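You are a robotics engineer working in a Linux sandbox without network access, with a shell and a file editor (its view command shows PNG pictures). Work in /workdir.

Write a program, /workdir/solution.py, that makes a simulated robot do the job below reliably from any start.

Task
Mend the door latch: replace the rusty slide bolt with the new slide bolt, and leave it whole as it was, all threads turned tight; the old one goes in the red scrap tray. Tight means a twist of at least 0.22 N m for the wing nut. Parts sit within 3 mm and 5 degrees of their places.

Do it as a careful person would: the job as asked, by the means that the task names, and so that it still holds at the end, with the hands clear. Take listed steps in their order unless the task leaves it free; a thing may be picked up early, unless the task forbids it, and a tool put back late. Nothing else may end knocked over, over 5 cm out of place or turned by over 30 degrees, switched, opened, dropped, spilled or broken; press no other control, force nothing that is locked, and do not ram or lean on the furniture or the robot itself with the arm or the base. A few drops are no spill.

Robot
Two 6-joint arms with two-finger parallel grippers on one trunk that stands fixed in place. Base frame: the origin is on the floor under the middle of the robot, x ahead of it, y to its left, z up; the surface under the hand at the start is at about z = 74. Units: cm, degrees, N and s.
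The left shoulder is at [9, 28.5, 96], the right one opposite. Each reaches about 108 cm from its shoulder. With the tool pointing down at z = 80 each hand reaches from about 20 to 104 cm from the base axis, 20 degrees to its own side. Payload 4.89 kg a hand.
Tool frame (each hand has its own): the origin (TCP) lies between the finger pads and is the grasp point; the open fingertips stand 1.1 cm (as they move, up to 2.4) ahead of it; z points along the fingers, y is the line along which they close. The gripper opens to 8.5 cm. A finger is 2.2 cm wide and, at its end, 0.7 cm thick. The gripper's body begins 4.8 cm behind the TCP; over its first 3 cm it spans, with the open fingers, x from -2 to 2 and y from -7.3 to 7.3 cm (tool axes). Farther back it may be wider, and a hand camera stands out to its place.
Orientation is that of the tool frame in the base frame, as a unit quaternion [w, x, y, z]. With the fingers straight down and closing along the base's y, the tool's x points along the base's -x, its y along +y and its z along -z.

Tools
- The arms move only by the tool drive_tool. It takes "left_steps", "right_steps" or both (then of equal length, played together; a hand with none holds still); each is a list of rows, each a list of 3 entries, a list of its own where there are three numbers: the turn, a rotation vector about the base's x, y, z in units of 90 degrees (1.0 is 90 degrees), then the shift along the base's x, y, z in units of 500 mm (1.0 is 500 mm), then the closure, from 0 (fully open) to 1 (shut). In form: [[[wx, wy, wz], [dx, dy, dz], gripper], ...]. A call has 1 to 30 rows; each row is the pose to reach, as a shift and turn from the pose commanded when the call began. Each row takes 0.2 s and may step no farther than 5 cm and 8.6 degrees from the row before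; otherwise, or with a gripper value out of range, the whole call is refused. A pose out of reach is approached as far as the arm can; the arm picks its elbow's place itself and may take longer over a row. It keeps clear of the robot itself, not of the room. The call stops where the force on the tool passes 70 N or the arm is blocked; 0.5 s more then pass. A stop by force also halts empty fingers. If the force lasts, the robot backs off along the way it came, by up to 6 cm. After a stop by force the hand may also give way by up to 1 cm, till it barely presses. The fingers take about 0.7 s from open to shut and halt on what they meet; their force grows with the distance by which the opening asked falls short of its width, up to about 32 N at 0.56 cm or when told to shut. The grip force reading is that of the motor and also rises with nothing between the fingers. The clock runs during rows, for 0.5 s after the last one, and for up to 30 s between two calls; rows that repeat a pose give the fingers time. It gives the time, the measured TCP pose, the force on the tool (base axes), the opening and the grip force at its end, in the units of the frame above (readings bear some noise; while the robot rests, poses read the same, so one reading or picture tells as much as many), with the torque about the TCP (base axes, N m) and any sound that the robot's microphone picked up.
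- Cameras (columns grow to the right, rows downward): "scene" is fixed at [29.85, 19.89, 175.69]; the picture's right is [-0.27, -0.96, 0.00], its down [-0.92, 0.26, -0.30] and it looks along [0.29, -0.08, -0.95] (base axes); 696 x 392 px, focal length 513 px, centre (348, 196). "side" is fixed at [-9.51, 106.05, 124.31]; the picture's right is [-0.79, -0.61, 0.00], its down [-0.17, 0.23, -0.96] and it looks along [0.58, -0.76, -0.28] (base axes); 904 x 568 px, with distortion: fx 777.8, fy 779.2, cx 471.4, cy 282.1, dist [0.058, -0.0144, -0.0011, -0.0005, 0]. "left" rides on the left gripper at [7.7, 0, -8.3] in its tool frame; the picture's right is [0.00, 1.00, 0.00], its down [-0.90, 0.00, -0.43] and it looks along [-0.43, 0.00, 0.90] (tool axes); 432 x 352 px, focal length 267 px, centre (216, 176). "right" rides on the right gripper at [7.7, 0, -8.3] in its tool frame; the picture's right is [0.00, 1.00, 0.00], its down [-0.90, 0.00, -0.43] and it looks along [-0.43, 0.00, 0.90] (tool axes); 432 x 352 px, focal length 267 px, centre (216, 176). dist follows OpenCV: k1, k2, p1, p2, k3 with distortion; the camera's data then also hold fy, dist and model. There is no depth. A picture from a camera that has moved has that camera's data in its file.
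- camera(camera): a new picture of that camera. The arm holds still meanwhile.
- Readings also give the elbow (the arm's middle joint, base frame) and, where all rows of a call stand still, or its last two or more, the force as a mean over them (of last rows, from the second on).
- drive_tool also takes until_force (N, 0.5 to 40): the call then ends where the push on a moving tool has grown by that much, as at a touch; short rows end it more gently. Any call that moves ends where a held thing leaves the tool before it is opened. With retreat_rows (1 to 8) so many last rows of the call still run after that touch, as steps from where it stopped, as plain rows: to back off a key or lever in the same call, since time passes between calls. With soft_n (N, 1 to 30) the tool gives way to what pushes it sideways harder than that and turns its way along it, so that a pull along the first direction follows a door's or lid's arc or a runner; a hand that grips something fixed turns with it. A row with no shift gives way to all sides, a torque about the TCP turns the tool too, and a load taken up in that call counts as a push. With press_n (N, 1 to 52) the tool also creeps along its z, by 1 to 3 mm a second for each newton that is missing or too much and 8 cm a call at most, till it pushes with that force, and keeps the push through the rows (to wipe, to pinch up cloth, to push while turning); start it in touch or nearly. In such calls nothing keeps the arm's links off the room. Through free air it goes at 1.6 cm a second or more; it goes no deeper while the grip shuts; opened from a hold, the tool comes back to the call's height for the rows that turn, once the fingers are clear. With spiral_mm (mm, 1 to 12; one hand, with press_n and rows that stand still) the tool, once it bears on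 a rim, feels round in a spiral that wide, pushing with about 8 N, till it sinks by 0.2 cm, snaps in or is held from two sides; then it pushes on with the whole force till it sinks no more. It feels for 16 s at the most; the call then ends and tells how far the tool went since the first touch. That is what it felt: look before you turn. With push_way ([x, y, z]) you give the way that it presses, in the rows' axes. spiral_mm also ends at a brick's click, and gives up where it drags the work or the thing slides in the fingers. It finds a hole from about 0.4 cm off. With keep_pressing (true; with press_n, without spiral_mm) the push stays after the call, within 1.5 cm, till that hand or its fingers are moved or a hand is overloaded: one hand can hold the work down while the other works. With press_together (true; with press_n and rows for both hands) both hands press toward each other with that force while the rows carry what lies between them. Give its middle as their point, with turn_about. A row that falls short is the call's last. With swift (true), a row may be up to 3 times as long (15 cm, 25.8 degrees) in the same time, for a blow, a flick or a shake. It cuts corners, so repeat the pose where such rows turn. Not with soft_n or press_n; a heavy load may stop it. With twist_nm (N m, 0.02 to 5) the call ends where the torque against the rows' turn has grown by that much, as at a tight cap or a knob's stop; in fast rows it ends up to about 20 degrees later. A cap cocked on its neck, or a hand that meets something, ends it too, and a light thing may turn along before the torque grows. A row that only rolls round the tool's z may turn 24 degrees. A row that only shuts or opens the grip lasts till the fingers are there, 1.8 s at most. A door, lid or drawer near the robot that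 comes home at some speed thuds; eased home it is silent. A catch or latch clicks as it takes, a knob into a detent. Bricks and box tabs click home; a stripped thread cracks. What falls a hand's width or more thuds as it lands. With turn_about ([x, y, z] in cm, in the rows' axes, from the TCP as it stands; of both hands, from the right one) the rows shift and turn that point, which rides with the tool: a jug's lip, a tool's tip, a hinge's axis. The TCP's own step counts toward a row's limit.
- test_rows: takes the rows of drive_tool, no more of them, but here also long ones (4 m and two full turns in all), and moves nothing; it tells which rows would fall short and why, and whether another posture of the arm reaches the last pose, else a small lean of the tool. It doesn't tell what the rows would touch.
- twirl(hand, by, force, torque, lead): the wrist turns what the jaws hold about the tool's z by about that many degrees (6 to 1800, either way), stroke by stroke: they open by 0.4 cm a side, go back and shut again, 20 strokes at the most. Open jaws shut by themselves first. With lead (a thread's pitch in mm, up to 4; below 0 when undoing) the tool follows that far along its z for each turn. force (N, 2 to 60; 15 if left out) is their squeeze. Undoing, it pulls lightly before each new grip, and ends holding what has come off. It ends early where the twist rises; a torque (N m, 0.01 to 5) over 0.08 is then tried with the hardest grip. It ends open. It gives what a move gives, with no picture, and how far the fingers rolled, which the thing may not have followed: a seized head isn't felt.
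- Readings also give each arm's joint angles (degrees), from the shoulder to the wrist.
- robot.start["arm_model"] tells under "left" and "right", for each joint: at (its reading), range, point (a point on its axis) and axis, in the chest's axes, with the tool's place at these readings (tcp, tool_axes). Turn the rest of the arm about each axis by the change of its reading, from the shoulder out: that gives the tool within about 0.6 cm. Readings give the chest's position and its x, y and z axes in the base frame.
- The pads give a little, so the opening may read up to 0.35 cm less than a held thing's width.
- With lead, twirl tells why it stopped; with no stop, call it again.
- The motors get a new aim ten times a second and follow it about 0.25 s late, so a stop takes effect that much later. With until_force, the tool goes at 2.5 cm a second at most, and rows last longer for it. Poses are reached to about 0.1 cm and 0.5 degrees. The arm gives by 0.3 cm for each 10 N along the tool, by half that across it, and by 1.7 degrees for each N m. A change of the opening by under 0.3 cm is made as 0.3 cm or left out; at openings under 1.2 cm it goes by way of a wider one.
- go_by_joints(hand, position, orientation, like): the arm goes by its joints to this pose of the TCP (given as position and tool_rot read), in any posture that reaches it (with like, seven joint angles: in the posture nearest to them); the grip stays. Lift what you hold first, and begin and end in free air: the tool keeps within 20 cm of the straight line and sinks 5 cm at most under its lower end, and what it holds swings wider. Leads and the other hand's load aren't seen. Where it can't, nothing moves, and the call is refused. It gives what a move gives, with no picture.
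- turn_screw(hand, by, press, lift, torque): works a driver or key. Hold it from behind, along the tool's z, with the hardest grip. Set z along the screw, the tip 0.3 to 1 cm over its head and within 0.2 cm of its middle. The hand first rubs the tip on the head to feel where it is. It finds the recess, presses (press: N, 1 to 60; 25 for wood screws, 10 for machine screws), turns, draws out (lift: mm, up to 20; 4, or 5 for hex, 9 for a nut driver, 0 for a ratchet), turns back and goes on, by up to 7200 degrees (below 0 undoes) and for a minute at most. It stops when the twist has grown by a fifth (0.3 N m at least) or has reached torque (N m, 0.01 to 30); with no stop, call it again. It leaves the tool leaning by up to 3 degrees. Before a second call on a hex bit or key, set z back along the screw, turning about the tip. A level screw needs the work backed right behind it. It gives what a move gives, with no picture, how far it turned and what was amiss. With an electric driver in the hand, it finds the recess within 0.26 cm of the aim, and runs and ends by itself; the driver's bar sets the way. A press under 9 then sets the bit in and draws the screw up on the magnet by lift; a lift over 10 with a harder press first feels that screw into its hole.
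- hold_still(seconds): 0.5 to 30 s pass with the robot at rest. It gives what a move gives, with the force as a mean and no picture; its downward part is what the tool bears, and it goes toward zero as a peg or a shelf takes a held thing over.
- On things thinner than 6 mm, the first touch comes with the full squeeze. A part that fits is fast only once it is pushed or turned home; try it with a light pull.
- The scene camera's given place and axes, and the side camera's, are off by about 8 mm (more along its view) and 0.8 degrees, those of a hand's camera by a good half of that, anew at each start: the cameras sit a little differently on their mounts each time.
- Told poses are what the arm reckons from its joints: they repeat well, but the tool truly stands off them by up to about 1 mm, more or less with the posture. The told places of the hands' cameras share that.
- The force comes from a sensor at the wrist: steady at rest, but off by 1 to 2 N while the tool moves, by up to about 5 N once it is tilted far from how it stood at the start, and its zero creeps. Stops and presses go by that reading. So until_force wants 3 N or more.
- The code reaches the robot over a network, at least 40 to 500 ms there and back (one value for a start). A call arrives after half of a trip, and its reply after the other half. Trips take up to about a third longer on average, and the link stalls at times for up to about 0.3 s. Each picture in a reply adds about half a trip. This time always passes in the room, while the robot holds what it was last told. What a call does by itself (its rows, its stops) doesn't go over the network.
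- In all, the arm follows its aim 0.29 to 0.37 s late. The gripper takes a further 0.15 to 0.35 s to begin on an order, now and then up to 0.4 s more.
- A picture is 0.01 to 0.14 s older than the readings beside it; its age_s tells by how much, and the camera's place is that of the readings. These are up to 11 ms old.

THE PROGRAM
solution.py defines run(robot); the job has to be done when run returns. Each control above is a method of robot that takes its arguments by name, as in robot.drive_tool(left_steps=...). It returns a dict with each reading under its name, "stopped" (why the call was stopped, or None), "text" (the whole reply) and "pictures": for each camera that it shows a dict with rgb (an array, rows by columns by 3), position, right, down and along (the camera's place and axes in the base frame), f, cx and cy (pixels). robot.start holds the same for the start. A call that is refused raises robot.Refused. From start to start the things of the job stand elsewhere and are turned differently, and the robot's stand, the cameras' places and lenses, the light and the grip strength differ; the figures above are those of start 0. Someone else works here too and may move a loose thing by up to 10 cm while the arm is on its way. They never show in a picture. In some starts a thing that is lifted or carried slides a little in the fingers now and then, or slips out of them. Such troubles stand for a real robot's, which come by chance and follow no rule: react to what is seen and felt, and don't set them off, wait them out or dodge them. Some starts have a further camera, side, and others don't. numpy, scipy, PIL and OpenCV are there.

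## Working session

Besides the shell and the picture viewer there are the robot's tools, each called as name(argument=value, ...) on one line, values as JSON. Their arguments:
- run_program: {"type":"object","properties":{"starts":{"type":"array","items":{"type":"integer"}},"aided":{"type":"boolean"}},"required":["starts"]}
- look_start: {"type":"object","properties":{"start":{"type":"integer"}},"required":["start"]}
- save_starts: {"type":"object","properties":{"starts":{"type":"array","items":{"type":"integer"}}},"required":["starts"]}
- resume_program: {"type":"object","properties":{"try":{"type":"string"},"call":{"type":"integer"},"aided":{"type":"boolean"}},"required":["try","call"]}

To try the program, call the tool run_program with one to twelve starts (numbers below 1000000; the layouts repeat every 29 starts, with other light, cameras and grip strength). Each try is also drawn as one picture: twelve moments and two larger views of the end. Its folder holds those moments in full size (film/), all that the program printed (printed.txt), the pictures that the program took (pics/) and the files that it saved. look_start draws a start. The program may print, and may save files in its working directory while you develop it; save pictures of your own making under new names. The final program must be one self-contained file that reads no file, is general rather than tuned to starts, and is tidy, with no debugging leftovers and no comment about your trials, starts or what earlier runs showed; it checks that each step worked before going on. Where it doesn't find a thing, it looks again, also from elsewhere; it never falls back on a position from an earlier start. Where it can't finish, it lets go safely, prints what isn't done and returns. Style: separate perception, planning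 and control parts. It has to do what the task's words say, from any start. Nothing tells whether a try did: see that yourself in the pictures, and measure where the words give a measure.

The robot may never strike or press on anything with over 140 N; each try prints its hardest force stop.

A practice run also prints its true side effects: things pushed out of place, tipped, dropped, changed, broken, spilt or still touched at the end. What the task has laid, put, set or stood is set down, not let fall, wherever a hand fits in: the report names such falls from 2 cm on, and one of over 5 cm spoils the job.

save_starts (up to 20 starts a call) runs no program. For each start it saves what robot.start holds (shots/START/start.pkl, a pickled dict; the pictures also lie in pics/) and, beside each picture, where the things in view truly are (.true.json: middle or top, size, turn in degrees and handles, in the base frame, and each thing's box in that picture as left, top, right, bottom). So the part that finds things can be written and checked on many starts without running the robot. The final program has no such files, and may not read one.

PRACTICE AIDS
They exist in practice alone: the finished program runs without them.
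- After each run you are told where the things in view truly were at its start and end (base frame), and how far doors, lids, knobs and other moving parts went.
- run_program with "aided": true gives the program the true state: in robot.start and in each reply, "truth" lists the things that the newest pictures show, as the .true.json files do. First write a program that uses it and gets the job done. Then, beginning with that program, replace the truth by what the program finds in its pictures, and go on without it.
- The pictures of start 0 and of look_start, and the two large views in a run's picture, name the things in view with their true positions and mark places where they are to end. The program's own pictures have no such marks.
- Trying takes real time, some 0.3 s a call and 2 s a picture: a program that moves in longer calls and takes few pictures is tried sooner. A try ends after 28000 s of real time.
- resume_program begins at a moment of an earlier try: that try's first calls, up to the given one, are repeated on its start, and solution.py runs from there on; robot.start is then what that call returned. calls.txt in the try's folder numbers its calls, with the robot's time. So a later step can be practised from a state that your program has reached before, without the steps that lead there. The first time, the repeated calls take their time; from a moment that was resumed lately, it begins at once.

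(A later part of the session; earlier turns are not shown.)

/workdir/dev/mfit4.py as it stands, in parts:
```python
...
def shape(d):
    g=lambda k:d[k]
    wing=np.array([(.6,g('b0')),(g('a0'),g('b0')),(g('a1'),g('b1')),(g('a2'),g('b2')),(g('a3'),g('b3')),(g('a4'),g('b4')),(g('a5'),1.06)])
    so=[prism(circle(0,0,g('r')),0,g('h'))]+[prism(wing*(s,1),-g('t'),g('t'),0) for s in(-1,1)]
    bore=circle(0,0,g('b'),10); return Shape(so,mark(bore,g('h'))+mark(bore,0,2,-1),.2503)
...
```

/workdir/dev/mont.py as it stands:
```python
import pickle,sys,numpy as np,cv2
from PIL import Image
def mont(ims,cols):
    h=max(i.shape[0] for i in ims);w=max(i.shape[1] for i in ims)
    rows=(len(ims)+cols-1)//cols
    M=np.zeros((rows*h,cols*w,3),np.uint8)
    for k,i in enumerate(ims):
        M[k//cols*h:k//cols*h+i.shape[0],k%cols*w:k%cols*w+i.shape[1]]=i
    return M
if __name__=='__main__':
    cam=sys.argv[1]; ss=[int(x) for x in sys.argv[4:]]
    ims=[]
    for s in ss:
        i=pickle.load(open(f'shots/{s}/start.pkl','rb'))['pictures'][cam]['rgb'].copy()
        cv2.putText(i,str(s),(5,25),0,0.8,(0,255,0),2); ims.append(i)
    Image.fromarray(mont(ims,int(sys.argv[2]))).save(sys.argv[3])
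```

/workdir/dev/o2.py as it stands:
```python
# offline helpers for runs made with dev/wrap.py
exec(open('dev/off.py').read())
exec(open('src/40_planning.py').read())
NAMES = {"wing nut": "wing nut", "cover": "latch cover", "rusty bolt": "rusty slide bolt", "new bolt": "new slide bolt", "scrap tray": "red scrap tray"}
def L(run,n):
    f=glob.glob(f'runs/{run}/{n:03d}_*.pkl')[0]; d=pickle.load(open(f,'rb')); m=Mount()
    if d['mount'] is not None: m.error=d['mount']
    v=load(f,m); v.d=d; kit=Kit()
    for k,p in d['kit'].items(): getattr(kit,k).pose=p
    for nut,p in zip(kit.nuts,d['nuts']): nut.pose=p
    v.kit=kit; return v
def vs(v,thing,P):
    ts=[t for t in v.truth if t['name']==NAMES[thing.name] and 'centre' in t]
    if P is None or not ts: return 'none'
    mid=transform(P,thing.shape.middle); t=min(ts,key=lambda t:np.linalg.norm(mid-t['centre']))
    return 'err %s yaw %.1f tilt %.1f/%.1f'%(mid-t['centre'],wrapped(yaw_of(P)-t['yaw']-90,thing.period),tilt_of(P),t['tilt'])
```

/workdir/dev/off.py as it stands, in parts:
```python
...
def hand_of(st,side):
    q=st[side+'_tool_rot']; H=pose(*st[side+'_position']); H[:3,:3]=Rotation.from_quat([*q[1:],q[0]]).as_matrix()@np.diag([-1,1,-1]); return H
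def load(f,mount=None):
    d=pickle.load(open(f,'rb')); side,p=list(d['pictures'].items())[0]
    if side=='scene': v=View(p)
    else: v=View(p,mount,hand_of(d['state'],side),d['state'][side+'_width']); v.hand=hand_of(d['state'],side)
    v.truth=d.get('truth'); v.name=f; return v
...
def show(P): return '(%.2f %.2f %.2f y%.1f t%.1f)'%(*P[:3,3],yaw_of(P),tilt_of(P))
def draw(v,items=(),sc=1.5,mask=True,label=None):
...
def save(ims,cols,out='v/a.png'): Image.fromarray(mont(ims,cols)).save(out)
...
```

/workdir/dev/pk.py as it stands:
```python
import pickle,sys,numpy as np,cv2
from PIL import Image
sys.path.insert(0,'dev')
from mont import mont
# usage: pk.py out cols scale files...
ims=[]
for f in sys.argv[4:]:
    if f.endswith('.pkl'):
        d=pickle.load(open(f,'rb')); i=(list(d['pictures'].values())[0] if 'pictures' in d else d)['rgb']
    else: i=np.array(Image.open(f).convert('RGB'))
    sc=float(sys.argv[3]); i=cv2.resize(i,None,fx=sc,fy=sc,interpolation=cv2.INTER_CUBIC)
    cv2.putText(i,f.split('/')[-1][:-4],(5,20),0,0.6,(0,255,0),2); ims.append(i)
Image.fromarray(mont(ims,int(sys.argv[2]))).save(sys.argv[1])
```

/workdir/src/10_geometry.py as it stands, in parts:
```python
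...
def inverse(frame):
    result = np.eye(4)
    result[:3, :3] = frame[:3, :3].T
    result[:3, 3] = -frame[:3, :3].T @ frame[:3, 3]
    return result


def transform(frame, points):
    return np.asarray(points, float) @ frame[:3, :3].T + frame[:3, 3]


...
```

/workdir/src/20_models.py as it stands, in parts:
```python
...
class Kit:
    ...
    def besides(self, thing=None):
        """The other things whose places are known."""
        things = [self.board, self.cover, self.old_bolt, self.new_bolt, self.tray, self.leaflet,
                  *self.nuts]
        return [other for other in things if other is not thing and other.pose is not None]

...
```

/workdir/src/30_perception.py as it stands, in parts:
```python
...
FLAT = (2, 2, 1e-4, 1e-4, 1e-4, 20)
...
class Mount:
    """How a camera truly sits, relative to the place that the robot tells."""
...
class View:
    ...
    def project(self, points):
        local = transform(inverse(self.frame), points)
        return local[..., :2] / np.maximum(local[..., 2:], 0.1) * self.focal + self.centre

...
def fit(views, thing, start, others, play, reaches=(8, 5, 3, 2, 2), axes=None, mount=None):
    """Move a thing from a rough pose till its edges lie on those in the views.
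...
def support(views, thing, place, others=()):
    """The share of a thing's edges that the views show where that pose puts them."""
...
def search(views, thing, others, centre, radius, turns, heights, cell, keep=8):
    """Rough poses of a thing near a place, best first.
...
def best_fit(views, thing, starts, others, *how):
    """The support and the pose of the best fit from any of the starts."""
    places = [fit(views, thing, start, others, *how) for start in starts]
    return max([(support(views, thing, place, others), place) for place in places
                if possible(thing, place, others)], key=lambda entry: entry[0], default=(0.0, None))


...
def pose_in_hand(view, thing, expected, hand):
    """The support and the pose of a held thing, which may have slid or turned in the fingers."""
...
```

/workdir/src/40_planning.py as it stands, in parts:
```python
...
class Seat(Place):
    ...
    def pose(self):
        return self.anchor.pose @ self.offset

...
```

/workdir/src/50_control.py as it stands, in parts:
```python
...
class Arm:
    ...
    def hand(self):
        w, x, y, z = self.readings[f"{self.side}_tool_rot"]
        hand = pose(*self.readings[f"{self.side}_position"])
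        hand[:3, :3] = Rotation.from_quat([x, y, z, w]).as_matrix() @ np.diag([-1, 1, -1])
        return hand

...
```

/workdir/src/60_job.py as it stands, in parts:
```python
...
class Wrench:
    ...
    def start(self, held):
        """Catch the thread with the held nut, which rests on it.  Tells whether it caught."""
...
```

```bash
cd /workdir; grep -n "" runs/015_start111/log.txt | awk -F'[][ ]' '$2>=372 && $2<=420 || $2>=522 && $2<=545' | cut -c1-240
```

```text
424:[372 658]      l set_opening<pick 3  (60.73 -14.22 76.72 y-67.3 t0.3) w1.68 F [0.4 0.3 0.6] M [-0.09  0.06  0.01]  
425:[373 658]    pic 070_pick_l.pkl
426:[373 658] best_fit   wing nut n1 0.78 (60.78 -14.27 74.00 y22.2 t0.0) cpu 0.0
427:[373 658] pick wing nut held (0.06 0.04 -2.72 y89.6 t0.3) err [ 0.18 -0.17 -0.04] yaw -0.8 truetilt 0.0 cpu 0.1
428:[374 661]      l feel<carry 5 {'until_force': 14} (60.73 -14.19 79.10 y-67.3 t0.3) w1.68 F [ 0.7 -0.3 -0.7] M [ 0.    0.09 -0.01]  
429:[375 667]      l move<carry 28  (70.28 -0.13 84.14 y90.4 t0.2) w1.68 F [ 0.4 -0.4  0. ] M [ 0.02  0.07 -0.01]  
430:[376 667]    pic 071_put_l.pkl
431:[376 667] best_fit   wing nut n42 0.74 (70.33 -0.07 81.22 y-179.3 t0.1) cpu 0.1
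432:[376 667] best_fit   wing nut n3 0.78 (70.32 -0.05 81.24 y-179.6 t1.5) cpu 0.0
433:[376 667] pose_in_hand wing nut 0.74 (70.33 -0.07 81.22 y-179.3 t0.1) expected (70.24 -0.07 81.42 y180.0 t0.1) err [ 0.13  0.13 -0.22] yaw -0.3 truetilt 0.0 cpu 0.1
434:[376 667] best_fit   latch n1 0.74 (74.66 -0.03 74.00 y-0.0 t0.0) cpu 0.0
435:[377 669]      l move<put 2  (70.28 -0.13 84.12 y89.8 t0.2) w1.68 F [ 0.2 -0.6 -0.1] M [0.04 0.01 0.01]  
436:[378 673]      l feel<put 18 {'until_force': 3} (70.15 -0.02 81.67 y89.8 t0.2) w1.68 F [0.2 0.7 0.8] M [-0.02  0.06  0.  ] stopped in row 15 (left hand): the force on the tool changed 
437:[379 674]      l move<put 2  (70.20 -0.02 82.61 y89.8 t0.2) w1.68 F [ 0.4 -0.1 -0.4] M [-0.03  0.07 -0.02]  
438:[380 674]    pic 072_put_l.pkl
439:[380 674] best_fit   wing nut n42 0.71 (70.27 0.04 79.67 y-179.9 t0.1) cpu 0.1
440:[380 674] best_fit   wing nut n3 0.74 (70.26 0.06 79.68 y-179.9 t1.8) cpu 0.0
441:[380 674] pose_in_hand wing nut 0.71 (70.27 0.04 79.67 y-179.9 t0.1) expected (70.25 0.04 79.69 y-179.9 t0.1) err [ 0.17  0.14 -0.27] yaw 0.1 truetilt 0.0 cpu 0.1
442:[380 674] best_fit   latch n1 0.78 (74.67 -0.02 74.00 y-0.0 t0.0) cpu 0.0
443:[381 676]      l move<put 2  (70.29 -0.00 82.57 y89.8 t0.2) w1.68 F [ 0.2 -0.1 -0.4] M [-0.01  0.03 -0.01]  
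444:[382 678]      l feel<put 10 {'until_force': 3} (70.27 0.01 81.70 y89.8 t0.2) w1.68 F [0.3 0.3 0.5] M [-0.01  0.09  0.01] stopped in row 7 (left hand): the force on the tool changed  
445:[383 679]      l move<put 2  (70.29 0.01 82.56 y89.8 t0.2) w1.68 F [ 0.5 -0.1 -0.2] M [-0.01  0.06 -0.02]  
446:[384 679]    pic 073_put_l.pkl
447:[384 679] best_fit   wing nut n42 0.68 (70.35 0.06 79.60 y179.9 t0.1) cpu 0.1
448:[384 679] best_fit   wing nut n3 0.73 (70.34 0.09 79.62 y179.9 t1.8) cpu 0.0
449:[384 679] pose_in_hand wing nut 0.68 (70.35 0.06 79.60 y179.9 t0.1) expected (70.36 0.07 79.62 y-179.9 t0.1) err [ 0.16  0.16 -0.24] yaw -0.1 truetilt 0.0 cpu 0.1
450:[384 679] best_fit   latch n1 0.78 (74.68 -0.03 74.00 y-0.1 t0.0) cpu 0.0
451:[385 681]      l move<put 2  (70.07 -0.02 82.64 y89.8 t0.2) w1.68 F [ 0.8  0.  -0.1] M [-0.03  0.12 -0.02]  
452:[386 683]      l feel<put 10 {'until_force': 3} (70.12 0.03 81.61 y89.8 t0.2) w1.68 F [ 1.6  0.9 -0.8] M [ 0.    0.02 -0.01] stopped in row 7 (left hand): the force on the tool changed  
453:[387 689]      l start<fasten 24 {'twist_nm': 0.3} (70.21 0.01 81.58 y-90.5 t0.6) w1.68 F [ 0.3 -3.4  0.6] M [-0.14  0.07  0.02]  
454:[388 691]      l feel<on_thread 7 {'until_force': 4} (70.25 0.06 82.29 y-90.2 t0.4) w1.68 F [ 0.8 -0.2 -0.1] M [-0.02  0.11 -0.01]  
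455:[388 691] on_thread False h4.44 cpu 0.0
456:[388 691] start False h4.44 cpu 0.0
457:[389 692]      l move<put 2  (70.22 0.09 83.15 y-90.2 t0.4) w1.68 F [ 0.6 -0.4 -0.3] M [0.02 0.1  0.  ]  
458:[390 692]    pic 074_put_l.pkl
459:[390 692] best_fit   wing nut n42 0.78 (70.25 0.03 80.40 y-0.6 t0.2) cpu 0.1
460:[390 692] best_fit   wing nut n3 0.78 (70.24 0.01 80.40 y-0.5 t1.3) cpu 0.0
461:[390 692] pose_in_hand wing nut 0.78 (70.25 0.03 80.40 y-0.6 t0.2) expected (70.15 0.03 80.19 y-0.1 t0.2) err [ 0.15 -0.06 -0.04] yaw -0.6 truetilt 0.0 cpu 0.1
462:[390 692] best_fit   latch n1 0.83 (74.60 -0.11 74.00 y-0.2 t0.0) cpu 0.0
463:[391 699]      l move<put 24  (70.18 -0.18 83.11 y90.0 t0.4) w1.68 F [ 0.7 -0.1 -0.3] M [-0.02  0.09  0.  ]  
464:[392 701]      l feel<put 14 {'until_force': 3} (70.19 -0.21 82.36 y89.9 t0.3) w0.35 F [-0.2  0.2  2.9] M [-0.03  0.08 -0.01] stopped in row 7 (left hand): the force on the tool changed  
465:[392 701] put raised Setback('it slipped out of the fingers')
466:[393 703]      l set_opening<let_go 3  (70.18 -0.21 82.33 y89.9 t0.3) w2.49 F [ 0.6 -0.1  0.3] M [-0.02  0.08 -0.01]  
467:[394 704]      l let_go<bring 3  (70.14 -0.18 86.34 y89.9 t0.3) w2.49 F [ 0.8 -0.2 -0.4] M [ 0.    0.12 -0.03]  
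468:[397 706]      l move<travel 2  (70.13 -0.16 87.96 y89.9 t0.3) w2.49 F [ 0.7 -0.1 -0.3] M [-0.02  0.1   0.  ]  
469:[398 707]      l move<travel 3  (70.14 -0.15 87.96 y74.5 t0.1) w8.53 F [ 0.6  0.3 -0.2] M [-0.07  0.08 -0.02]  
470:[399 707]    pic 075_confirm_l.pkl
471:[401 711]      l move<travel 11  (70.13 -0.15 87.95 y-0.3 t0.2) w8.53 F [ 0.8 -0.1  0. ] M [ 0.    0.11 -0.01]  
472:[402 711]    pic 076_confirm_l.pkl
473:[402 711] best_fit   wing nut n1 0.18 (69.81 -0.33 79.72 y-175.5 t7.3) cpu 0.0
474:[402 711] best_fit   wing nut n8 0.46 (70.45 -0.66 77.31 y173.5 t10.4) cpu 0.1
475:[402 711] best_fit   wing nut n12 0.73 (70.30 -0.39 78.70 y-0.5 t54.0) cpu 0.1
476:[402 711] recognise wing nut (70.30 -0.39 78.70 y-0.5 t54.0) cpu 1.1
477:[402 711] best_fit   latch n1 0.81 (74.67 -0.10 74.00 y-0.1 t0.0) cpu 0.0
478:[402 711] locate wing nut (70.30 -0.39 78.70 y-0.5 t54.0) err [ 0.19 -0.05  0.02] yaw -0.5 truetilt 55.0 cpu 1.1
479:[404 711] plan Spot wing nut -> ('left', '(0.00 0.55 3.02 y90.0 t20.0)', 1.67, '(-14.00 -14.00 0.00 y0.0 t0.0)') cpu 0.1
480:[405 718]      l move<travel 18  (70.22 -4.82 84.24 y89.5 t34.1) w3.16 F [0.1 0.  0.8] M [-0.04  0.11 -0.02]  
481:[406 718]    pic 077_pick_l.pkl
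482:[406 718] best_fit   wing nut n1 0.75 (70.25 -0.27 78.70 y-0.0 t54.0) cpu 0.0
483:[407 719]      l move<pick 2  (70.28 -4.06 83.39 y89.9 t33.9) w3.16 F [ 0.3 -0.2  0.4] M [ 0.01  0.13 -0.03]  
484:[408 722]      l feel<pick 8 {'until_force': 5} (70.29 -2.42 80.96 y90.0 t33.9) w3.16 F [ 0.  -0.4  0.6] M [ 0.02  0.08 -0.04]  
485:[409 724]      l set_opening<pick 3  (70.29 -2.42 80.96 y89.9 t33.9) w1.71 F [ 0.  -0.5  0.4] M [ 0.03  0.1  -0.02]  
486:[410 724]    pic 078_pick_l.pkl
487:[410 724] best_fit   wing nut n1 0.57 (70.38 -0.14 78.70 y-1.1 t54.0) cpu 0.0
488:[410 724] pick wing nut held (0.63 -0.08 -3.15 y-90.7 t20.1) err [0.16 0.1  0.02] yaw -9.1 truetilt 55.0 cpu 0.1
489:[411 726]      l feel<carry 8 {'until_force': 14} (70.25 -2.43 84.61 y90.0 t33.9) w1.71 F [ 0.   0.  -0.4] M [ 0.01  0.09 -0.08]  
490:[412 730]      l move<carry 13  (60.60 -13.57 79.58 y90.6 t20.0) w1.71 F [ 0.7  1.  -0.1] M [-0.17  0.07  0.  ]  
491:[413 730]    pic 079_put_l.pkl
492:[414 732]      l move<put 2  (60.60 -13.57 79.57 y90.6 t20.0) w1.71 F [ 0.7  0.9 -0.2] M [-0.18  0.07 -0.01]  
493:[415 735]      l feel<put 16 {'until_force': 3} (60.62 -13.59 77.18 y90.6 t20.0) w1.71 F [ 0.3 -0.1  0.9] M [-0.07 -0.04  0.03] stopped in row 14 (left hand): the force on the tool changed 
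494:[415 735] put wing nut True (60.66 -14.08 74.00 y-0.2 t0.1) cpu 0.1
495:[416 737]      l set_opening<let_go 3  (60.62 -13.58 77.18 y90.6 t20.0) w3.16 F [0.4 0.2 0.4] M [-0.09  0.01  0.01]  
496:[417 739]      l let_go<bring 3  (60.69 -12.28 81.00 y90.6 t20.0) w3.16 F [0.6 0.2 0.3] M [-0.09  0.05 -0.03]  
497:[420 741]      l move<travel 3  (60.64 -12.22 88.02 y90.6 t20.0) w3.16 F [ 0.3  0.3 -0.2] M [-0.12  0.03 -0.01]  
621:[522 947]    pic 093_pick_l.pkl
622:[522 947] best_fit   wing nut n1 0.87 (53.66 -15.20 74.00 y23.0 t0.0) cpu 0.0
623:[523 949]      l move<pick 2  (53.66 -15.17 79.72 y-67.3 t0.3) w3.16 F [0.4 0.1 0.1] M [-0.05  0.08  0.  ]  
624:[524 951]      l feel<pick 8 {'until_force': 5} (53.66 -15.25 76.69 y-67.3 t0.3) w3.16 F [ 0.4 -0.4  0.1] M [0.01 0.07 0.01]  
625:[525 953]      l set_opening<pick 3  (53.66 -15.25 76.70 y-67.3 t0.3) w1.68 F [ 0.6 -0.1  0.1] M [-0.02  0.1   0.01]  
626:[526 953]    pic 094_pick_l.pkl
627:[526 953] best_fit   wing nut n1 0.80 (53.70 -15.23 74.00 y22.7 t0.0) cpu 0.0
628:[526 953] pick wing nut held (-0.00 0.03 -2.70 y90.0 t0.3) err [ 0.2  -0.13 -0.04] yaw -0.3 truetilt 0.0 cpu 0.1
629:[527 956]      l feel<carry 5 {'until_force': 14} (53.65 -15.26 79.10 y-67.3 t0.3) w1.68 F [ 0.4 -0.3 -0.5] M [ 0.02  0.06 -0.02]  
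630:[528 962]      l move<carry 28  (79.10 -0.12 84.12 y89.7 t0.5) w1.68 F [ 0.  -0.3 -0.6] M [0.   0.   0.02]  
631:[529 962]    pic 095_put_l.pkl
632:[529 962] best_fit   wing nut n42 0.70 (79.13 -0.13 81.13 y-179.8 t0.2) cpu 0.1
633:[529 962] best_fit   wing nut n3 0.73 (79.11 -0.12 81.16 y-179.8 t1.8) cpu 0.0
634:[529 962] pose_in_hand wing nut 0.70 (79.13 -0.13 81.13 y-179.8 t0.2) expected (79.05 -0.12 81.42 y179.6 t0.2) err [ 0.14  0.17 -0.31] yaw 0.2 truetilt 0.0 cpu 0.1
635:[529 962] best_fit   latch n1 0.74 (74.68 -0.00 74.00 y-0.5 t0.0) cpu 0.0
636:[530 964]      l move<put 2  (79.07 -0.02 84.10 y89.1 t0.3) w1.68 F [ 0.  -0.4 -0.5] M [0.02 0.01 0.02]  
637:[531 968]      l feel<put 18 {'until_force': 3} (79.05 -0.04 81.72 y89.2 t0.3) w1.68 F [0.5 0.2 0.4] M [-0.07  0.08  0.  ] stopped in row 15 (left hand): the force on the tool changed 
638:[532 974]      l start<fasten 24 {'twist_nm': 0.3} (79.03 -0.10 81.54 y-90.0 t0.5) w1.68 F [-2.7 -0.5 -1. ] M [-0.07  0.13  0.01]  
639:[533 976]      l feel<on_thread 7 {'until_force': 4} (79.10 -0.03 82.34 y-89.7 t0.7) w1.68 F [ 0.5 -0.1 -0.5] M [-0.01  0.1  -0.01]  
640:[533 976] on_thread False h4.44 cpu 0.0
641:[533 976] start False h4.44 cpu 0.0
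642:[534 977]      l move<put 2  (79.12 0.00 83.18 y-89.7 t0.7) w1.68 F [ 0.6  0.1 -0.7] M [-0.05  0.07 -0.01]  
643:[535 977]    pic 096_put_l.pkl
644:[535 977] best_fit   wing nut n42 0.79 (79.17 -0.01 80.45 y0.3 t0.5) cpu 0.1
645:[535 977] best_fit   wing nut n3 0.80 (79.17 -0.03 80.46 y0.4 t1.8) cpu 0.0
646:[535 977] pose_in_hand wing nut 0.79 (79.17 -0.01 80.45 y0.3 t0.5) expected (79.09 -0.02 80.19 y0.9 t0.5) err [ 0.06 -0.1   0.01] yaw -0.7 truetilt 1.0 cpu 0.1
647:[535 977] best_fit   latch n1 0.78 (74.62 -0.07 74.00 y-0.1 t0.0) cpu 0.0
648:[536 983]      l move<put 24  (79.15 0.00 83.17 y89.8 t0.7) w1.68 F [ 0.3  0.3 -0.5] M [-0.06  0.03 -0.01]  
649:[537 986]      l feel<put 14 {'until_force': 3} (79.17 -0.01 81.71 y89.7 t0.7) w1.68 F [ 0.7 -0.1  0.2] M [0.   0.06 0.02] stopped in row 10 (left hand): the force on the tool changed 
650:[538 987]      l move<put 2  (79.15 -0.03 82.56 y89.7 t0.7) w1.68 F [ 0.6 -0.2 -0.8] M [-0.01  0.09 -0.02]  
651:[539 987]    pic 097_put_l.pkl
652:[539 987] best_fit   wing nut n42 0.71 (79.18 -0.04 79.67 y-179.7 t0.4) cpu 0.1
653:[539 987] best_fit   wing nut n3 0.77 (79.17 -0.02 79.69 y-179.8 t2.0) cpu 0.0
654:[539 987] pose_in_hand wing nut 0.71 (79.18 -0.04 79.67 y-179.7 t0.4) expected (79.09 -0.04 79.83 y179.6 t0.4) err [ 0.09  0.16 -0.17] yaw 0.3 truetilt 1.0 cpu 0.1
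655:[539 987] best_fit   latch n1 0.80 (74.69 0.02 74.00 y-0.4 t0.0) cpu 0.0
656:[540 989]      l move<put 2  (78.94 0.07 82.64 y89.0 t0.7) w1.68 F [ 0.5  0.3 -0.5] M [-0.05  0.06  0.  ]  
657:[541 992]      l feel<put 11 {'until_force': 3} (78.99 0.14 81.19 y89.0 t0.8) w1.68 F [0.8 0.4 0.3] M [-0.01  0.03  0.01] stopped in row 10 (left hand): the force on the tool changed 
658:[542 998]      l start<fasten 24 {'twist_nm': 0.3} (78.95 -0.09 81.12 y-89.8 t0.5) w1.68 F [-1.7 -1.6  3.4] M [-0.08  0.03  0.02]  
659:[543 999]      l feel<on_thread 7 {'until_force': 4} (78.95 -0.09 81.12 y-90.0 t0.7) w1.68 F [-2.  -2.4  0.7] M [-0.06 -0.03  0.02] stopped in row 5 (left hand): the force on the tool changed  
660:[544 1000]      l on_thread<start 1  (78.95 -0.08 81.12 y-90.0 t0.7) w1.68 F [-2.1 -2.2  0.9] M [-0.07 -0.02  0.01]  
661:[544 1000] on_thread True h4.44 cpu 0.0
662:[544 1000] start True h4.44 cpu 0.0
663:[545 1005]      l grip_again<wind_back 12  (78.98 -0.06 81.15 y90.0 t0.5) w1.68 F [-3.1  0.3  0.3] M [-0.03  0.17 -0.02]  
```

```bash
cd /workdir; python3 dev/pk.py v/a.png 2 1.1 runs/015_start205/001_hints_s.pkl runs/015_start205/014_hints_s.pkl runs/015_start118/014_hints_s.pkl runs/015_start102/014_hints_s.pkl; python3 - <<'EOF'
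import glob,re
for d in sorted(glob.glob('runs/01[35]_start*')):
    out=[];n=0
    for l in open(d+'/log.txt'):
        if 'feel<put' in l: n+=1
        m=re.search(r'\] put (.*?) (True|False|raised)',l)
        if m: out.append('%s:%d%s'%(m[1][:3],n,'' if m[2]=='True' else m[2][0])); n=0
    print(d,*out)
EOF
```

```text
runs/013_start100 win:1 win:1 cov:1 rus:1
runs/013_start102 win:1 win:1 cov:1 rus:1
runs/013_start103 win:1 win:1 cov:1 rus:1
runs/013_start106 win:1 win:1 cov:1 rus:1 new:1 cov:1 win:1 win:1
runs/013_start108 win:1 win:1 cov:1 rus:1 new:1 cov:1 win:1 win:3
runs/013_start109 win:1 win:1 cov:1 rus:1 new:1 cov:1 win:1 win:1
runs/013_start111
runs/013_start113 win:1 win:2F win:2F win:2F cov:1 rus:1 new:1 new:3 cov:1 win:1 win:1
runs/013_start115 win:1 win:1 cov:1 rus:1 new:1 cov:1 win:1 win:1
runs/013_start118 win:1 win:1 cov:1 rus:1
runs/013_start120 win:1 win:1 cov:1 rus:1 new:1 new:1 cov:1 win:1 win:1
runs/013_start123 win:1 win:1 cov:1 rus:1 new:1 cov:1 win:1 win:1
runs/015_start10 win:1 win:1 cov:1 rus:1 new:1 cov:1 win:1 win:1
runs/015_start100 win:1 win:1 cov:1 rus:1 new:1 new:1 new:3 cov:1 win:1 win:1
runs/015_start102 win:1 win:1 cov:1 rus:1 new:3 cov:1 win:1 win:1
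runs/015_start103 win:1 win:1 cov:1 rus:1 new:1 cov:1 win:1 win:1
runs/015_start111 win:1 win:1 cov:1 rus:1 new:1 cov:1 win:5 win:3 win:3
runs/015_start118 win:1 win:1 cov:1 rus:1 new:1 new:1 cov:1 win:9 win:1
runs/015_start123 win:1 win:1 cov:1 rus:1 new:1 cov:1 win:4 win:4
runs/015_start201 win:1 win:1 cov:1 rus:1 new:1 cov:1 win:1 win:1
runs/015_start202 win:1 win:1 cov:1 rus:1 new:1 cov:1 win:1 win:1
runs/015_start204 win:1 win:1 cov:1 rus:1 new:1 cov:1 win:1 win:1
runs/015_start205 win:1 win:1 cov:1 rus:1 new:1 new:1 cov:1 win:1 win:1
runs/015_start207 win:1 win:1 cov:1 rus:1 new:1 cov:1 win:4 win:4
```

View /workdir/v/a.png

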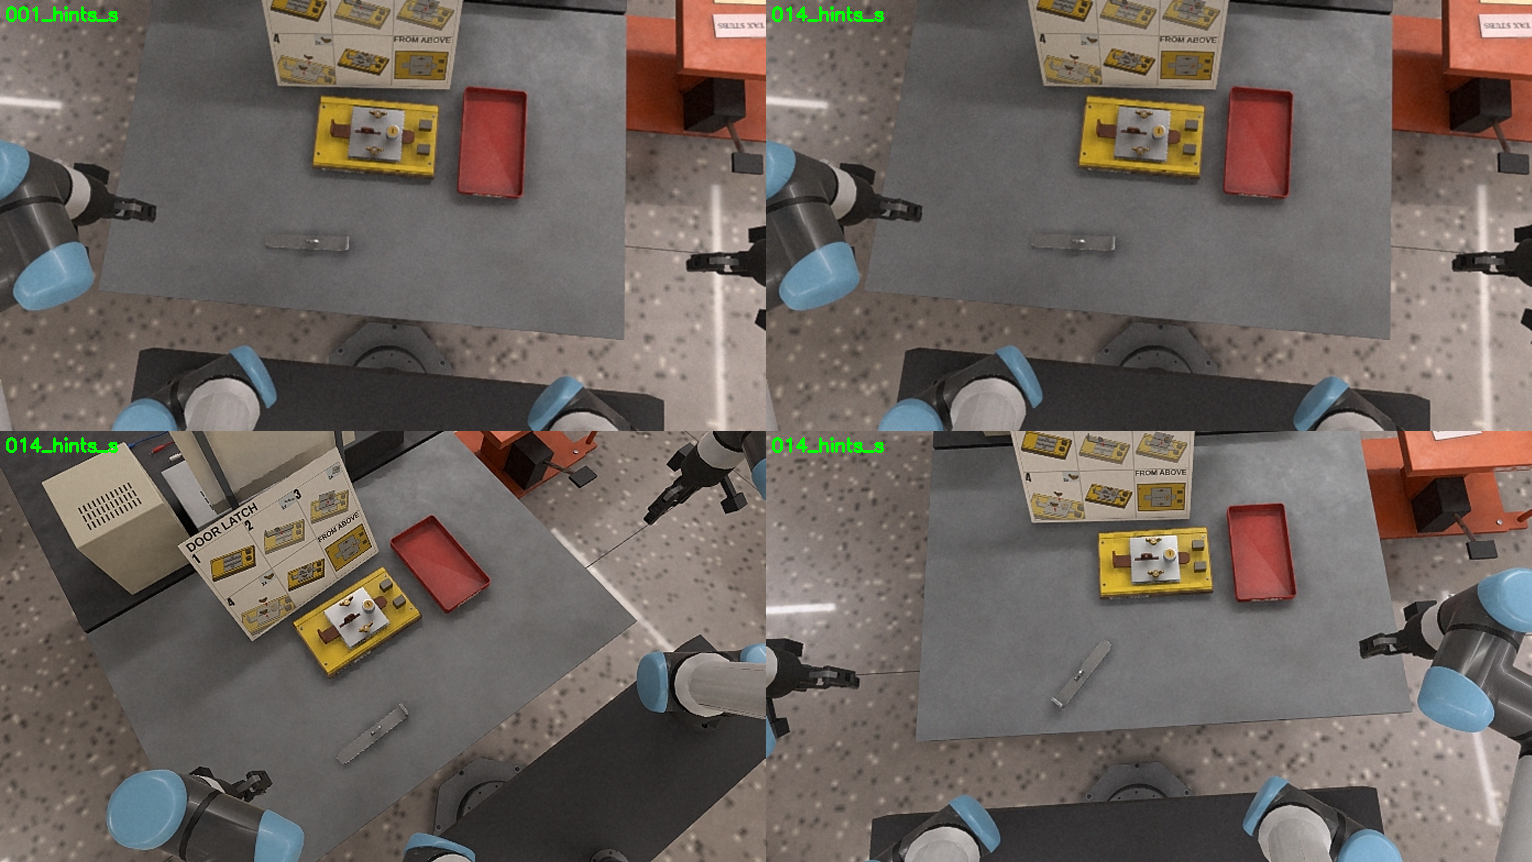

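```bash
cd /workdir; cat > /tmp/t2.py <<'EOF'
exec(open('dev/o2.py').read())
def crop(v,th,P,lab,R=42,sc=5):
    c=v.project(transform(P,th.shape.middle)); im=draw(v,[(th,P)],sc=sc,mask=False,label=' '); raw=draw(v,[],sc=sc,mask=False,label=' ')
    x,y=int(c[0]*sc),int(c[1]*sc); r=R*sc
    a=im[y-r:y+r,x-r:x+r].copy(); b=raw[y-r:y+r,x-r:x+r].copy(); cv2.putText(a,lab,(5,18),0,0.55,(0,255,0),2); return b,a
ims=[];ims2=[]
for run,n in [('015_start111',70),('015_start111',71),('015_start111',74),('015_start118',86)]:
    v=L(run,n); print(v.name)
    th=v.kit.nuts[0]; exp=th.pose
    if 'put' in v.name: s,P=pose_in_hand(v,th,exp,v.hand)
    else: s,P=best_fit([v],th,[exp],v.kit.besides(th),(0.3,0.3,1e-4,1e-4,1e-4,3),(5,3,2))
    print(s,show(inverse(v.hand)@P),vs(v,th,P))
    b,a=crop(v,th,P,'%s %d'%(run[-3:],n)); ims.append(b); ims2.append(a)
save(ims+ims2,4)
EOF
ls runs/015_start118 | grep put; python3 /tmp/t2.py
```

```text
022_put_l.pkl
028_put_l.pkl
035_put_l.pkl
046_put_r.pkl
055_put_l.pkl
060_put_l.pkl
067_put_l.pkl
076_put_l.pkl
077_put_l.pkl
078_put_l.pkl
079_put_l.pkl
080_put_l.pkl
081_put_l.pkl
082_put_l.pkl
083_put_l.pkl
084_put_l.pkl
093_put_l.pkl
runs/015_start111/070_pick_l.pkl
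0.7708413950894638 (0.06 0.03 -2.72 y89.7 t0.3) err [ 0.18 -0.17 -0.04] yaw -0.6 tilt 0.0/0.0
runs/015_start111/071_put_l.pkl
0.7439515075620305 (0.05 -0.05 -2.92 y90.3 t0.3) err [ 0.13  0.13 -0.22] yaw -0.3 tilt 0.1/0.0
runs/015_start111/074_put_l.pkl
0.7791612730725233 (0.04 0.03 -2.75 y89.6 t0.3) err [ 0.15 -0.06 -0.04] yaw -0.6 tilt 0.2/0.0
runs/015_start118/086_confirm_l.pkl
0.3214950301586255 (-0.01 0.12 -10.29 y-0.3 t0.2) err [ 0.02  0.   -0.01] yaw -30.9 tilt 0.0/0.0
```

View /workdir/v/a.png

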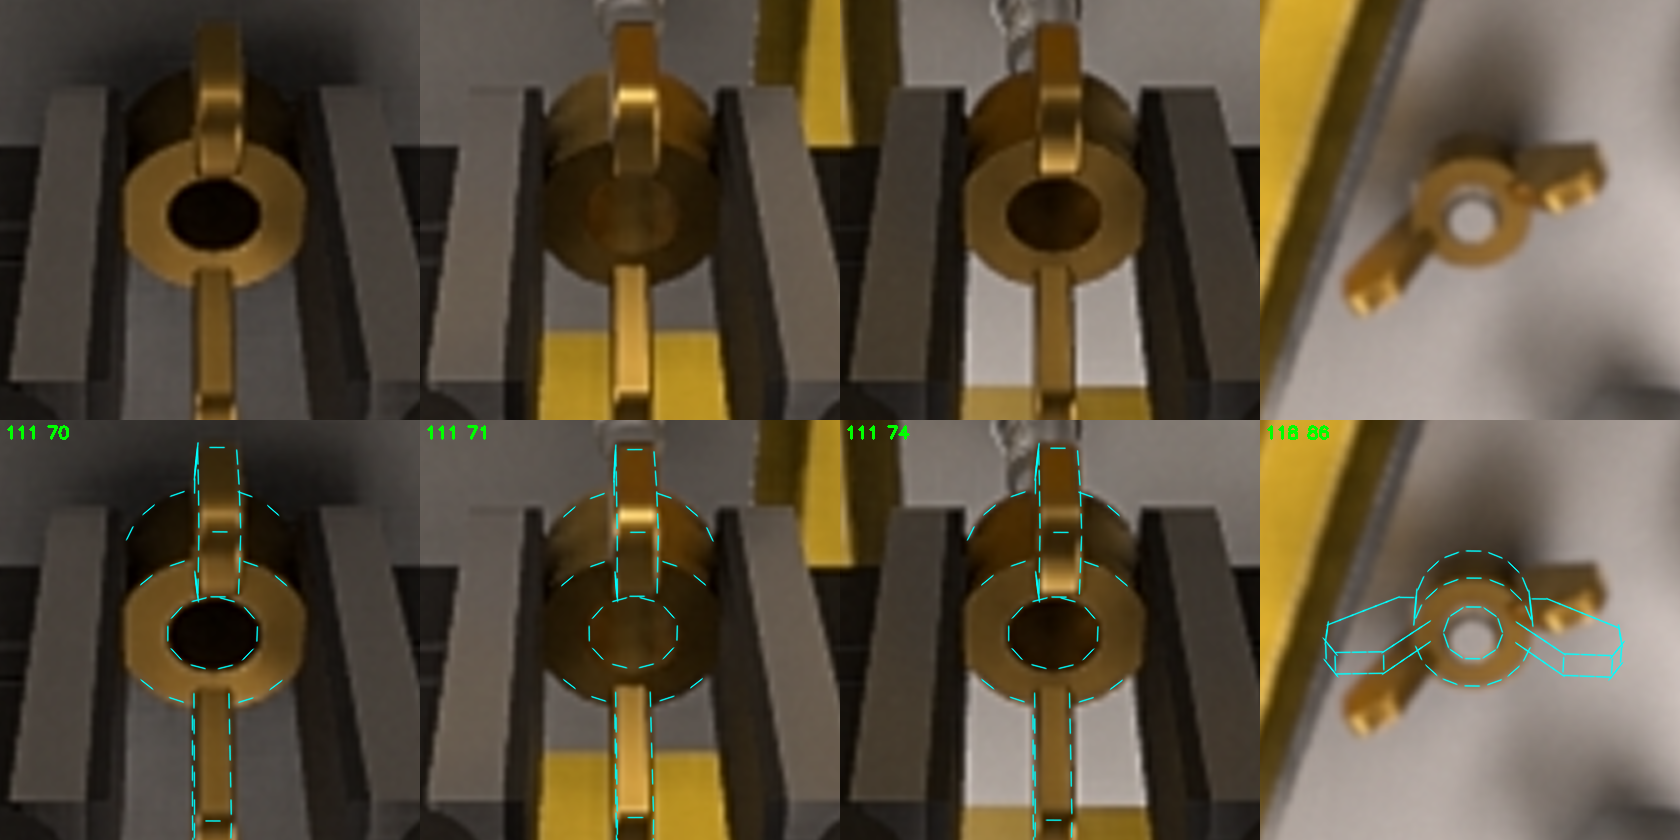

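```bash
cd /workdir; cat > /tmp/t3.py <<'EOF'
exec(open('dev/o2.py').read())
for run in ['015_start111','015_start118','015_start207']:
  for f in sorted(glob.glob(f'runs/{run}/*_[lr].pkl'))[10:]:
    if 'confirm' in f: continue
    d=pickle.load(open(f,'rb')); side,p=list(d['pictures'].items())[0]
    T=pose(*p['position']); T[:3,:3]=Rotation.from_matrix(np.column_stack([p['right'],p['down'],p['along']])).as_matrix()
    H=hand_of(d['state'],side); C=inverse(H)@T
    print(f[-22:],C[:3,3],Rotation.from_matrix(C[:3,:3]).as_euler('zyx',degrees=True),p.get('age_s'))
print(p.keys())
EOF
python3 /tmp/t3.py | head -75; grep -n "camera" runs/015_start111/calls.txt | head -3; cat runs/015_start111/pics/*071*.json 2>/dev/null | head -30; ls runs/015_start111/pics | head
```

```text
13_measure_latch_r.pkl [-7.66  0.06  8.35] [-90.06  25.56 179.97] 0.035
tart111/021_pick_l.pkl [-7.7  -0.05  8.35] [ -89.94   25.32 -179.97] 0.022
start111/022_put_l.pkl [-7.7  -0.07  8.33] [ -89.98   25.33 -179.94] 0.043
tart111/027_pick_l.pkl [-7.72 -0.07  8.37] [-89.96  25.38 179.95] 0.02
start111/028_put_l.pkl [-7.72 -0.09  8.34] [-90.06  25.39 179.97] 0.024
tart111/033_pick_l.pkl [-7.61  0.02  8.38] [-89.94  25.49 179.8 ] 0.028
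tart111/034_pick_l.pkl [-7.61 -0.02  8.39] [-89.93  25.43 179.84] 0.019
start111/035_put_l.pkl [-7.64 -0.06  8.38] [-89.93  25.56 179.9 ] 0.035
tart111/044_pick_r.pkl [-7.67  0.03  8.32] [ -90.03   25.62 -180.  ] 0.047
tart111/045_pick_r.pkl [-7.68  0.06  8.28] [-89.88  25.62 179.94] 0.038
start111/046_put_r.pkl [-7.63 -0.02  8.31] [-89.97  25.46 179.92] 0.033
tart111/053_pick_l.pkl [-7.64 -0.07  8.39] [-89.94  25.48 179.94] 0.047
tart111/054_pick_l.pkl [-7.64 -0.06  8.36] [-90.04  25.43 179.93] 0.018
start111/055_put_l.pkl [-7.67  0.07  8.39] [-89.95  25.56 179.97] 0.039
tart111/060_pick_l.pkl [-7.62 -0.01  8.38] [-90.    25.47 179.86] 0.029
tart111/061_pick_l.pkl [-7.64 -0.03  8.35] [-90.02  25.52 179.93] 0.044
start111/062_put_l.pkl [-7.63 -0.02  8.39] [-89.91  25.49 179.92] 0.038
tart111/069_pick_l.pkl [-7.65  0.05  8.37] [-90.02  25.57 179.99] 0.03
tart111/070_pick_l.pkl [-7.6   0.06  8.37] [-90.02  25.57 179.97] 0.024
start111/071_put_l.pkl [-7.69 -0.04  8.35] [-89.87  25.38 179.9 ] 0.049
start111/072_put_l.pkl [-7.72 -0.05  8.36] [-89.94  25.35 179.93] 0.037
start111/073_put_l.pkl [-7.73 -0.04  8.36] [-89.92  25.37 179.91] 0.031
start111/074_put_l.pkl [-7.65  0.06  8.36] [-89.95  25.62 179.95] 0.021
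tart111/077_pick_l.pkl [-7.66 -0.04  8.41] [-89.98  25.29 179.92] 0.03
tart111/078_pick_l.pkl [-7.69 -0.08  8.37] [ -90.05   25.35 -179.99] 0.038
start111/079_put_l.pkl [-7.75 -0.09  8.32] [-89.97  25.42 179.95] 0.042
tart111/082_pick_l.pkl [-7.68  0.07  8.39] [ -90.     25.62 -179.98] 0.039
tart111/083_pick_l.pkl [-7.65  0.05  8.36] [ -90.01   25.64 -179.95] 0.02
start111/084_put_l.pkl [-7.72 -0.09  8.38] [ -90.04   25.39 -179.95] 0.04
start111/085_put_l.pkl [-7.66 -0.03  8.38] [-90.03  25.3  179.97] 0.039
start111/086_put_l.pkl [-7.7  -0.09  8.34] [-90.01  25.32 179.97] 0.032
tart111/093_pick_l.pkl [-7.65  0.04  8.37] [ -90.04   25.63 -179.93] 0.046
tart111/094_pick_l.pkl [-7.59  0.06  8.39] [-90.03  25.51 179.94] 0.02
start111/095_put_l.pkl [-7.74 -0.02  8.33] [-89.95  25.41 179.84] 0.035
start111/096_put_l.pkl [-7.62  0.04  8.4 ] [ -89.93   25.48 -179.97] 0.03
start111/097_put_l.pkl [-7.71 -0.06  8.37] [-89.99  25.43 179.95] 0.026
13_measure_latch_r.pkl [-7.64 -0.    8.33] [ -89.92   25.42 -179.96] 0.018
tart118/021_pick_l.pkl [-7.77 -0.07  8.37] [-89.96  25.49 179.94] 0.038
start118/022_put_l.pkl [-7.74 -0.02  8.4 ] [-89.91  25.39 179.86] 0.014
tart118/027_pick_l.pkl [-7.64  0.05  8.36] [-89.89  25.53 179.98] 0.037
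start118/028_put_l.pkl [-7.6   0.06  8.38] [ -89.87   25.44 -179.97] 0.026
tart118/033_pick_l.pkl [-7.66 -0.1   8.35] [ -89.97   25.59 -179.99] 0.028
tart118/034_pick_l.pkl [-7.65 -0.08  8.36] [ -89.94   25.59 -179.99] 0.037
start118/035_put_l.pkl [-7.66 -0.09  8.38] [-89.88  25.58 179.99] 0.043
tart118/044_pick_r.pkl [-7.6   0.02  8.32] [-89.97  25.5  179.96] 0.035
tart118/045_pick_r.pkl [-7.61  0.03  8.32] [-89.85  25.47 179.94] 0.04
start118/046_put_r.pkl [-7.66 -0.08  8.3 ] [-90.02  25.53 179.98] 0.029
tart118/053_pick_l.pkl [-7.6   0.06  8.37] [ -89.92   25.51 -179.97] 0.034
tart118/054_pick_l.pkl [-7.6   0.04  8.39] [ -89.92   25.49 -179.88] 0.021
start118/055_put_l.pkl [-7.77 -0.02  8.38] [-89.92  25.52 179.85] 0.038
tart118/058_pick_l.pkl [-7.6   0.09  8.42] [-89.86  25.52 179.95] 0.021
tart118/059_pick_l.pkl [-7.6   0.04  8.39] [ -89.99   25.49 -179.97] 0.034
start118/060_put_l.pkl [-7.58  0.03  8.37] [-89.95  25.51 179.97] 0.014
tart118/065_pick_l.pkl [-7.66 -0.07  8.4 ] [ -89.98   25.59 -179.99] 0.022
tart118/066_pick_l.pkl [-7.62 -0.07  8.41] [ -89.87   25.57 -179.99] 0.037
start118/067_put_l.pkl [-7.67 -0.05  8.38] [-89.87  25.66 179.93] 0.042
tart118/074_pick_l.pkl [-7.78 -0.02  8.37] [-89.97  25.5  179.86] 0.02
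tart118/075_pick_l.pkl [-7.73 -0.04  8.38] [-89.99  25.51 179.85] 0.019
start118/076_put_l.pkl [-7.74 -0.04  8.36] [-89.94  25.55 179.89] 0.015
start118/077_put_l.pkl [-7.8  -0.03  8.39] [-89.96  25.54 179.89] 0.019
start118/078_put_l.pkl [-7.76 -0.03  8.4 ] [-89.92  25.54 179.86] 0.044
start118/079_put_l.pkl [-7.78 -0.02  8.37] [-89.94  25.46 179.96] 0.014
start118/080_put_l.pkl [-7.73 -0.03  8.39] [-89.92  25.45 179.97] 0.04
start118/081_put_l.pkl [-7.74 -0.04  8.36] [-89.93  25.45 179.98] 0.042
start118/082_put_l.pkl [-7.76 -0.03  8.36] [-89.95  25.54 179.89] 0.044
start118/083_put_l.pkl [-7.78 -0.04  8.37] [-89.94  25.54 179.89] 0.037
start118/084_put_l.pkl [-7.8  -0.02  8.36] [-89.92  25.54 179.89] 0.024
tart118/091_pick_l.pkl [-7.77 -0.07  8.35] [-90.    25.52 179.95] 0.042
tart118/092_pick_l.pkl [-7.74 -0.04  8.36] [-90.01  25.52 179.94] 0.013
start118/093_put_l.pkl [-7.78 -0.03  8.37] [-89.92  25.57 179.93] 0.025
13_measure_latch_l.pkl [-7.74 -0.06  8.39] [ -90.04   25.51 -179.98] 0.116
tart207/021_pick_r.pkl [-7.69 -0.02  8.33] [-90.02  25.31 179.97] 0.107
start207/022_put_r.pkl [-7.65  0.06  8.33] [ -90.01   25.54 -179.92] 0.128
tart207/027_pick_r.pkl [-7.66  0.04  8.34] [ -90.09   25.54 -179.98] 0.122
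start207/028_put_r.pkl [-7.73 -0.03  8.34] [-89.97  25.42 180.  ] 0.126
3:3 5.8 s camera
4:4 6.8 s camera
7:7 12.1 s camera
000_left.json
000_left.png
000_right.json
000_right.png
000_scene.json
000_scene.png
000_side.json
000_side.png
004_scene.json
004_scene.png
```

```bash
cd /workdir; cat > /tmp/t4.py <<'EOF'
exec(open('dev/o2.py').read())
import os
from multiprocessing import Pool
def raw(f):
    d=pickle.load(open(f,'rb')); side,p=list(d['pictures'].items())[0]
    T=pose(*p['position']); T[:3,:3]=Rotation.from_matrix(np.column_stack([p['right'],p['down'],p['along']])).as_matrix()
    return inverse(hand_of(d['state'],side))@T
NOM=pose(-7.7,0,8.36); NOM[:3,:3]=Rotation.from_euler('zyx',[-90,25.5,180],degrees=True).as_matrix()
def one(run):
    fs=sorted(glob.glob(f'runs/{run}/*_[lr].pkl'))
    res={}
    d=pickle.load(open(fs[1],'rb')); c=[t for t in d['truth'] if t['name']=='latch cover'][0]['centre']; T=pose(c[0],c[1],74)
    for mode in (0,1):
        errs=[];sups=[]
        for side in 'lr':
            cal=[int(os.path.basename(f)[:3]) for f in fs if 'measure' in f and f[-5]==side][-5:]
            m=Mount(); views=[]; place=T@pose(.3,.3)
            def get(n):
                v=L(run,n); v.mount=m
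                if mode: v.told=v.hand@NOM
                return v
            for n in cal:
                views.append(get(n)); latch=views[0].kit.shut_latch
                place=fit(views,latch,place,(),FLAT,(14,10,7,5,3,2),mount=m)
            sups.append(support(views,latch,place))
            for f in fs:
                if f[-5]==side and ('put' in f or 'pick' in f):
                    v=get(int(os.path.basename(f)[:3]))
                    if np.hypot(*(v.hand-T)[:2,3])<8:
                        s,P=best_fit([v],v.kit.board,[place],v.kit.besides(v.kit.board),FLAT,(4,3,2))
                        errs.append([*(P-T)[:2,3],*(P-place)[:2,3]])
        errs=np.array(errs); res[mode]=(np.sqrt((errs**2).mean(0)),np.mean(sups))
    return run,res
runs=[os.path.basename(d) for d in sorted(glob.glob('runs/015_start*'))]
np.set_printoptions(precision=3)
with Pool(2) as p:
    for run,res in p.map(one,runs): print(run,'camera',res[0][0],'%.3f'%res[0][1],'hand',res[1][0],'%.3f'%res[1][1])
EOF
python3 /tmp/t4.py; python3 - <<'EOF'
import pickle,glob
f=glob.glob('shots/*/start.pkl')[:4]
import numpy as np
from scipy.spatial.transform import Rotation as R
np.set_printoptions(precision=3,suppress=True)
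for x in f:
    s=pickle.load(open(x,'rb'))
    for side in ('left','right'):
        p=s['pictures'][side]; q=s[side+'_tool_rot']; Rm=R.from_quat([*q[1:],q[0]]).as_matrix()
        print(x,side,Rm.T@(np.array(p['position'])-s[side+'_position']),Rm.T@np.array(p['along']),Rm.T@np.array(p['right']),p['f'],p['cx'],p['cy'])
print(p.keys())
EOF
```

```text
015_start10 camera [0.049 0.029 0.024 0.026] 0.753 hand [0.02  0.044 0.019 0.035] 0.749
015_start100 camera [0.075 0.04  0.013 0.028] 0.776 hand [0.021 0.056 0.019 0.037] 0.771
015_start102 camera [0.09  0.032 0.022 0.043] 0.741 hand [0.021 0.048 0.014 0.048] 0.743
015_start103 camera [0.034 0.034 0.018 0.037] 0.704 hand [0.055 0.047 0.026 0.037] 0.699
015_start111 camera [0.146 0.045 0.027 0.04 ] 0.760 hand [0.074 0.036 0.019 0.033] 0.759
015_start118 camera [0.044 0.077 0.026 0.043] 0.719 hand [0.088 0.038 0.022 0.043] 0.714
015_start123 camera [0.106 0.081 0.019 0.018] 0.751 hand [0.085 0.02  0.025 0.027] 0.749
015_start201 camera [0.029 0.077 0.011 0.02 ] 0.771 hand [0.013 0.076 0.013 0.02 ] 0.763
015_start202 camera [0.053 0.065 0.016 0.031] 0.723 hand [0.073 0.095 0.022 0.026] 0.723
015_start204 camera [0.079 0.094 0.012 0.017] 0.730 hand [0.022 0.033 0.026 0.009] 0.731
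015_start205 camera [0.042 0.071 0.014 0.026] 0.754 hand [0.03  0.045 0.021 0.036] 0.750
015_start207 camera [0.022 0.119 0.018 0.032] 0.737 hand [0.047 0.083 0.017 0.038] 0.735
shots/3/start.pkl left [ 7.65  0.06 -8.4 ] [-0.43  -0.001  0.903] [0.    1.    0.001] 267.3 216.0 176.0
shots/3/start.pkl right [ 7.66  0.07 -8.33] [-0.43  -0.001  0.903] [0.    1.    0.002] 267.3 216.0 176.0
shots/23/start.pkl left [ 7.627 -0.025 -8.355] [-0.43   0.001  0.903] [ 0.001  1.    -0.001] 267.3 216.0 176.0
shots/23/start.pkl right [ 7.65 -0.01 -8.33] [-0.428  0.     0.904] [0.001 1.    0.   ] 267.3 216.0 176.0
shots/8/start.pkl left [ 7.71  0.04 -8.4 ] [-0.431 -0.002  0.902] [-0.     1.     0.002] 267.3 216.0 176.0
shots/8/start.pkl right [ 7.747  0.03  -8.315] [-0.432 -0.001  0.902] [-0.001  1.     0.001] 267.3 216.0 176.0
shots/5/start.pkl left [ 7.773  0.05  -8.396] [-0.43   0.001  0.903] [-0.     1.    -0.001] 267.3 216.0 176.0
shots/5/start.pkl right [ 7.78  0.04 -8.31] [-0.431  0.001  0.902] [ 0.     1.    -0.001] 267.3 216.0 176.0
dict_keys(['position', 'right', 'down', 'along', 'f', 'cx', 'cy', 'age_s', 'rgb'])
```

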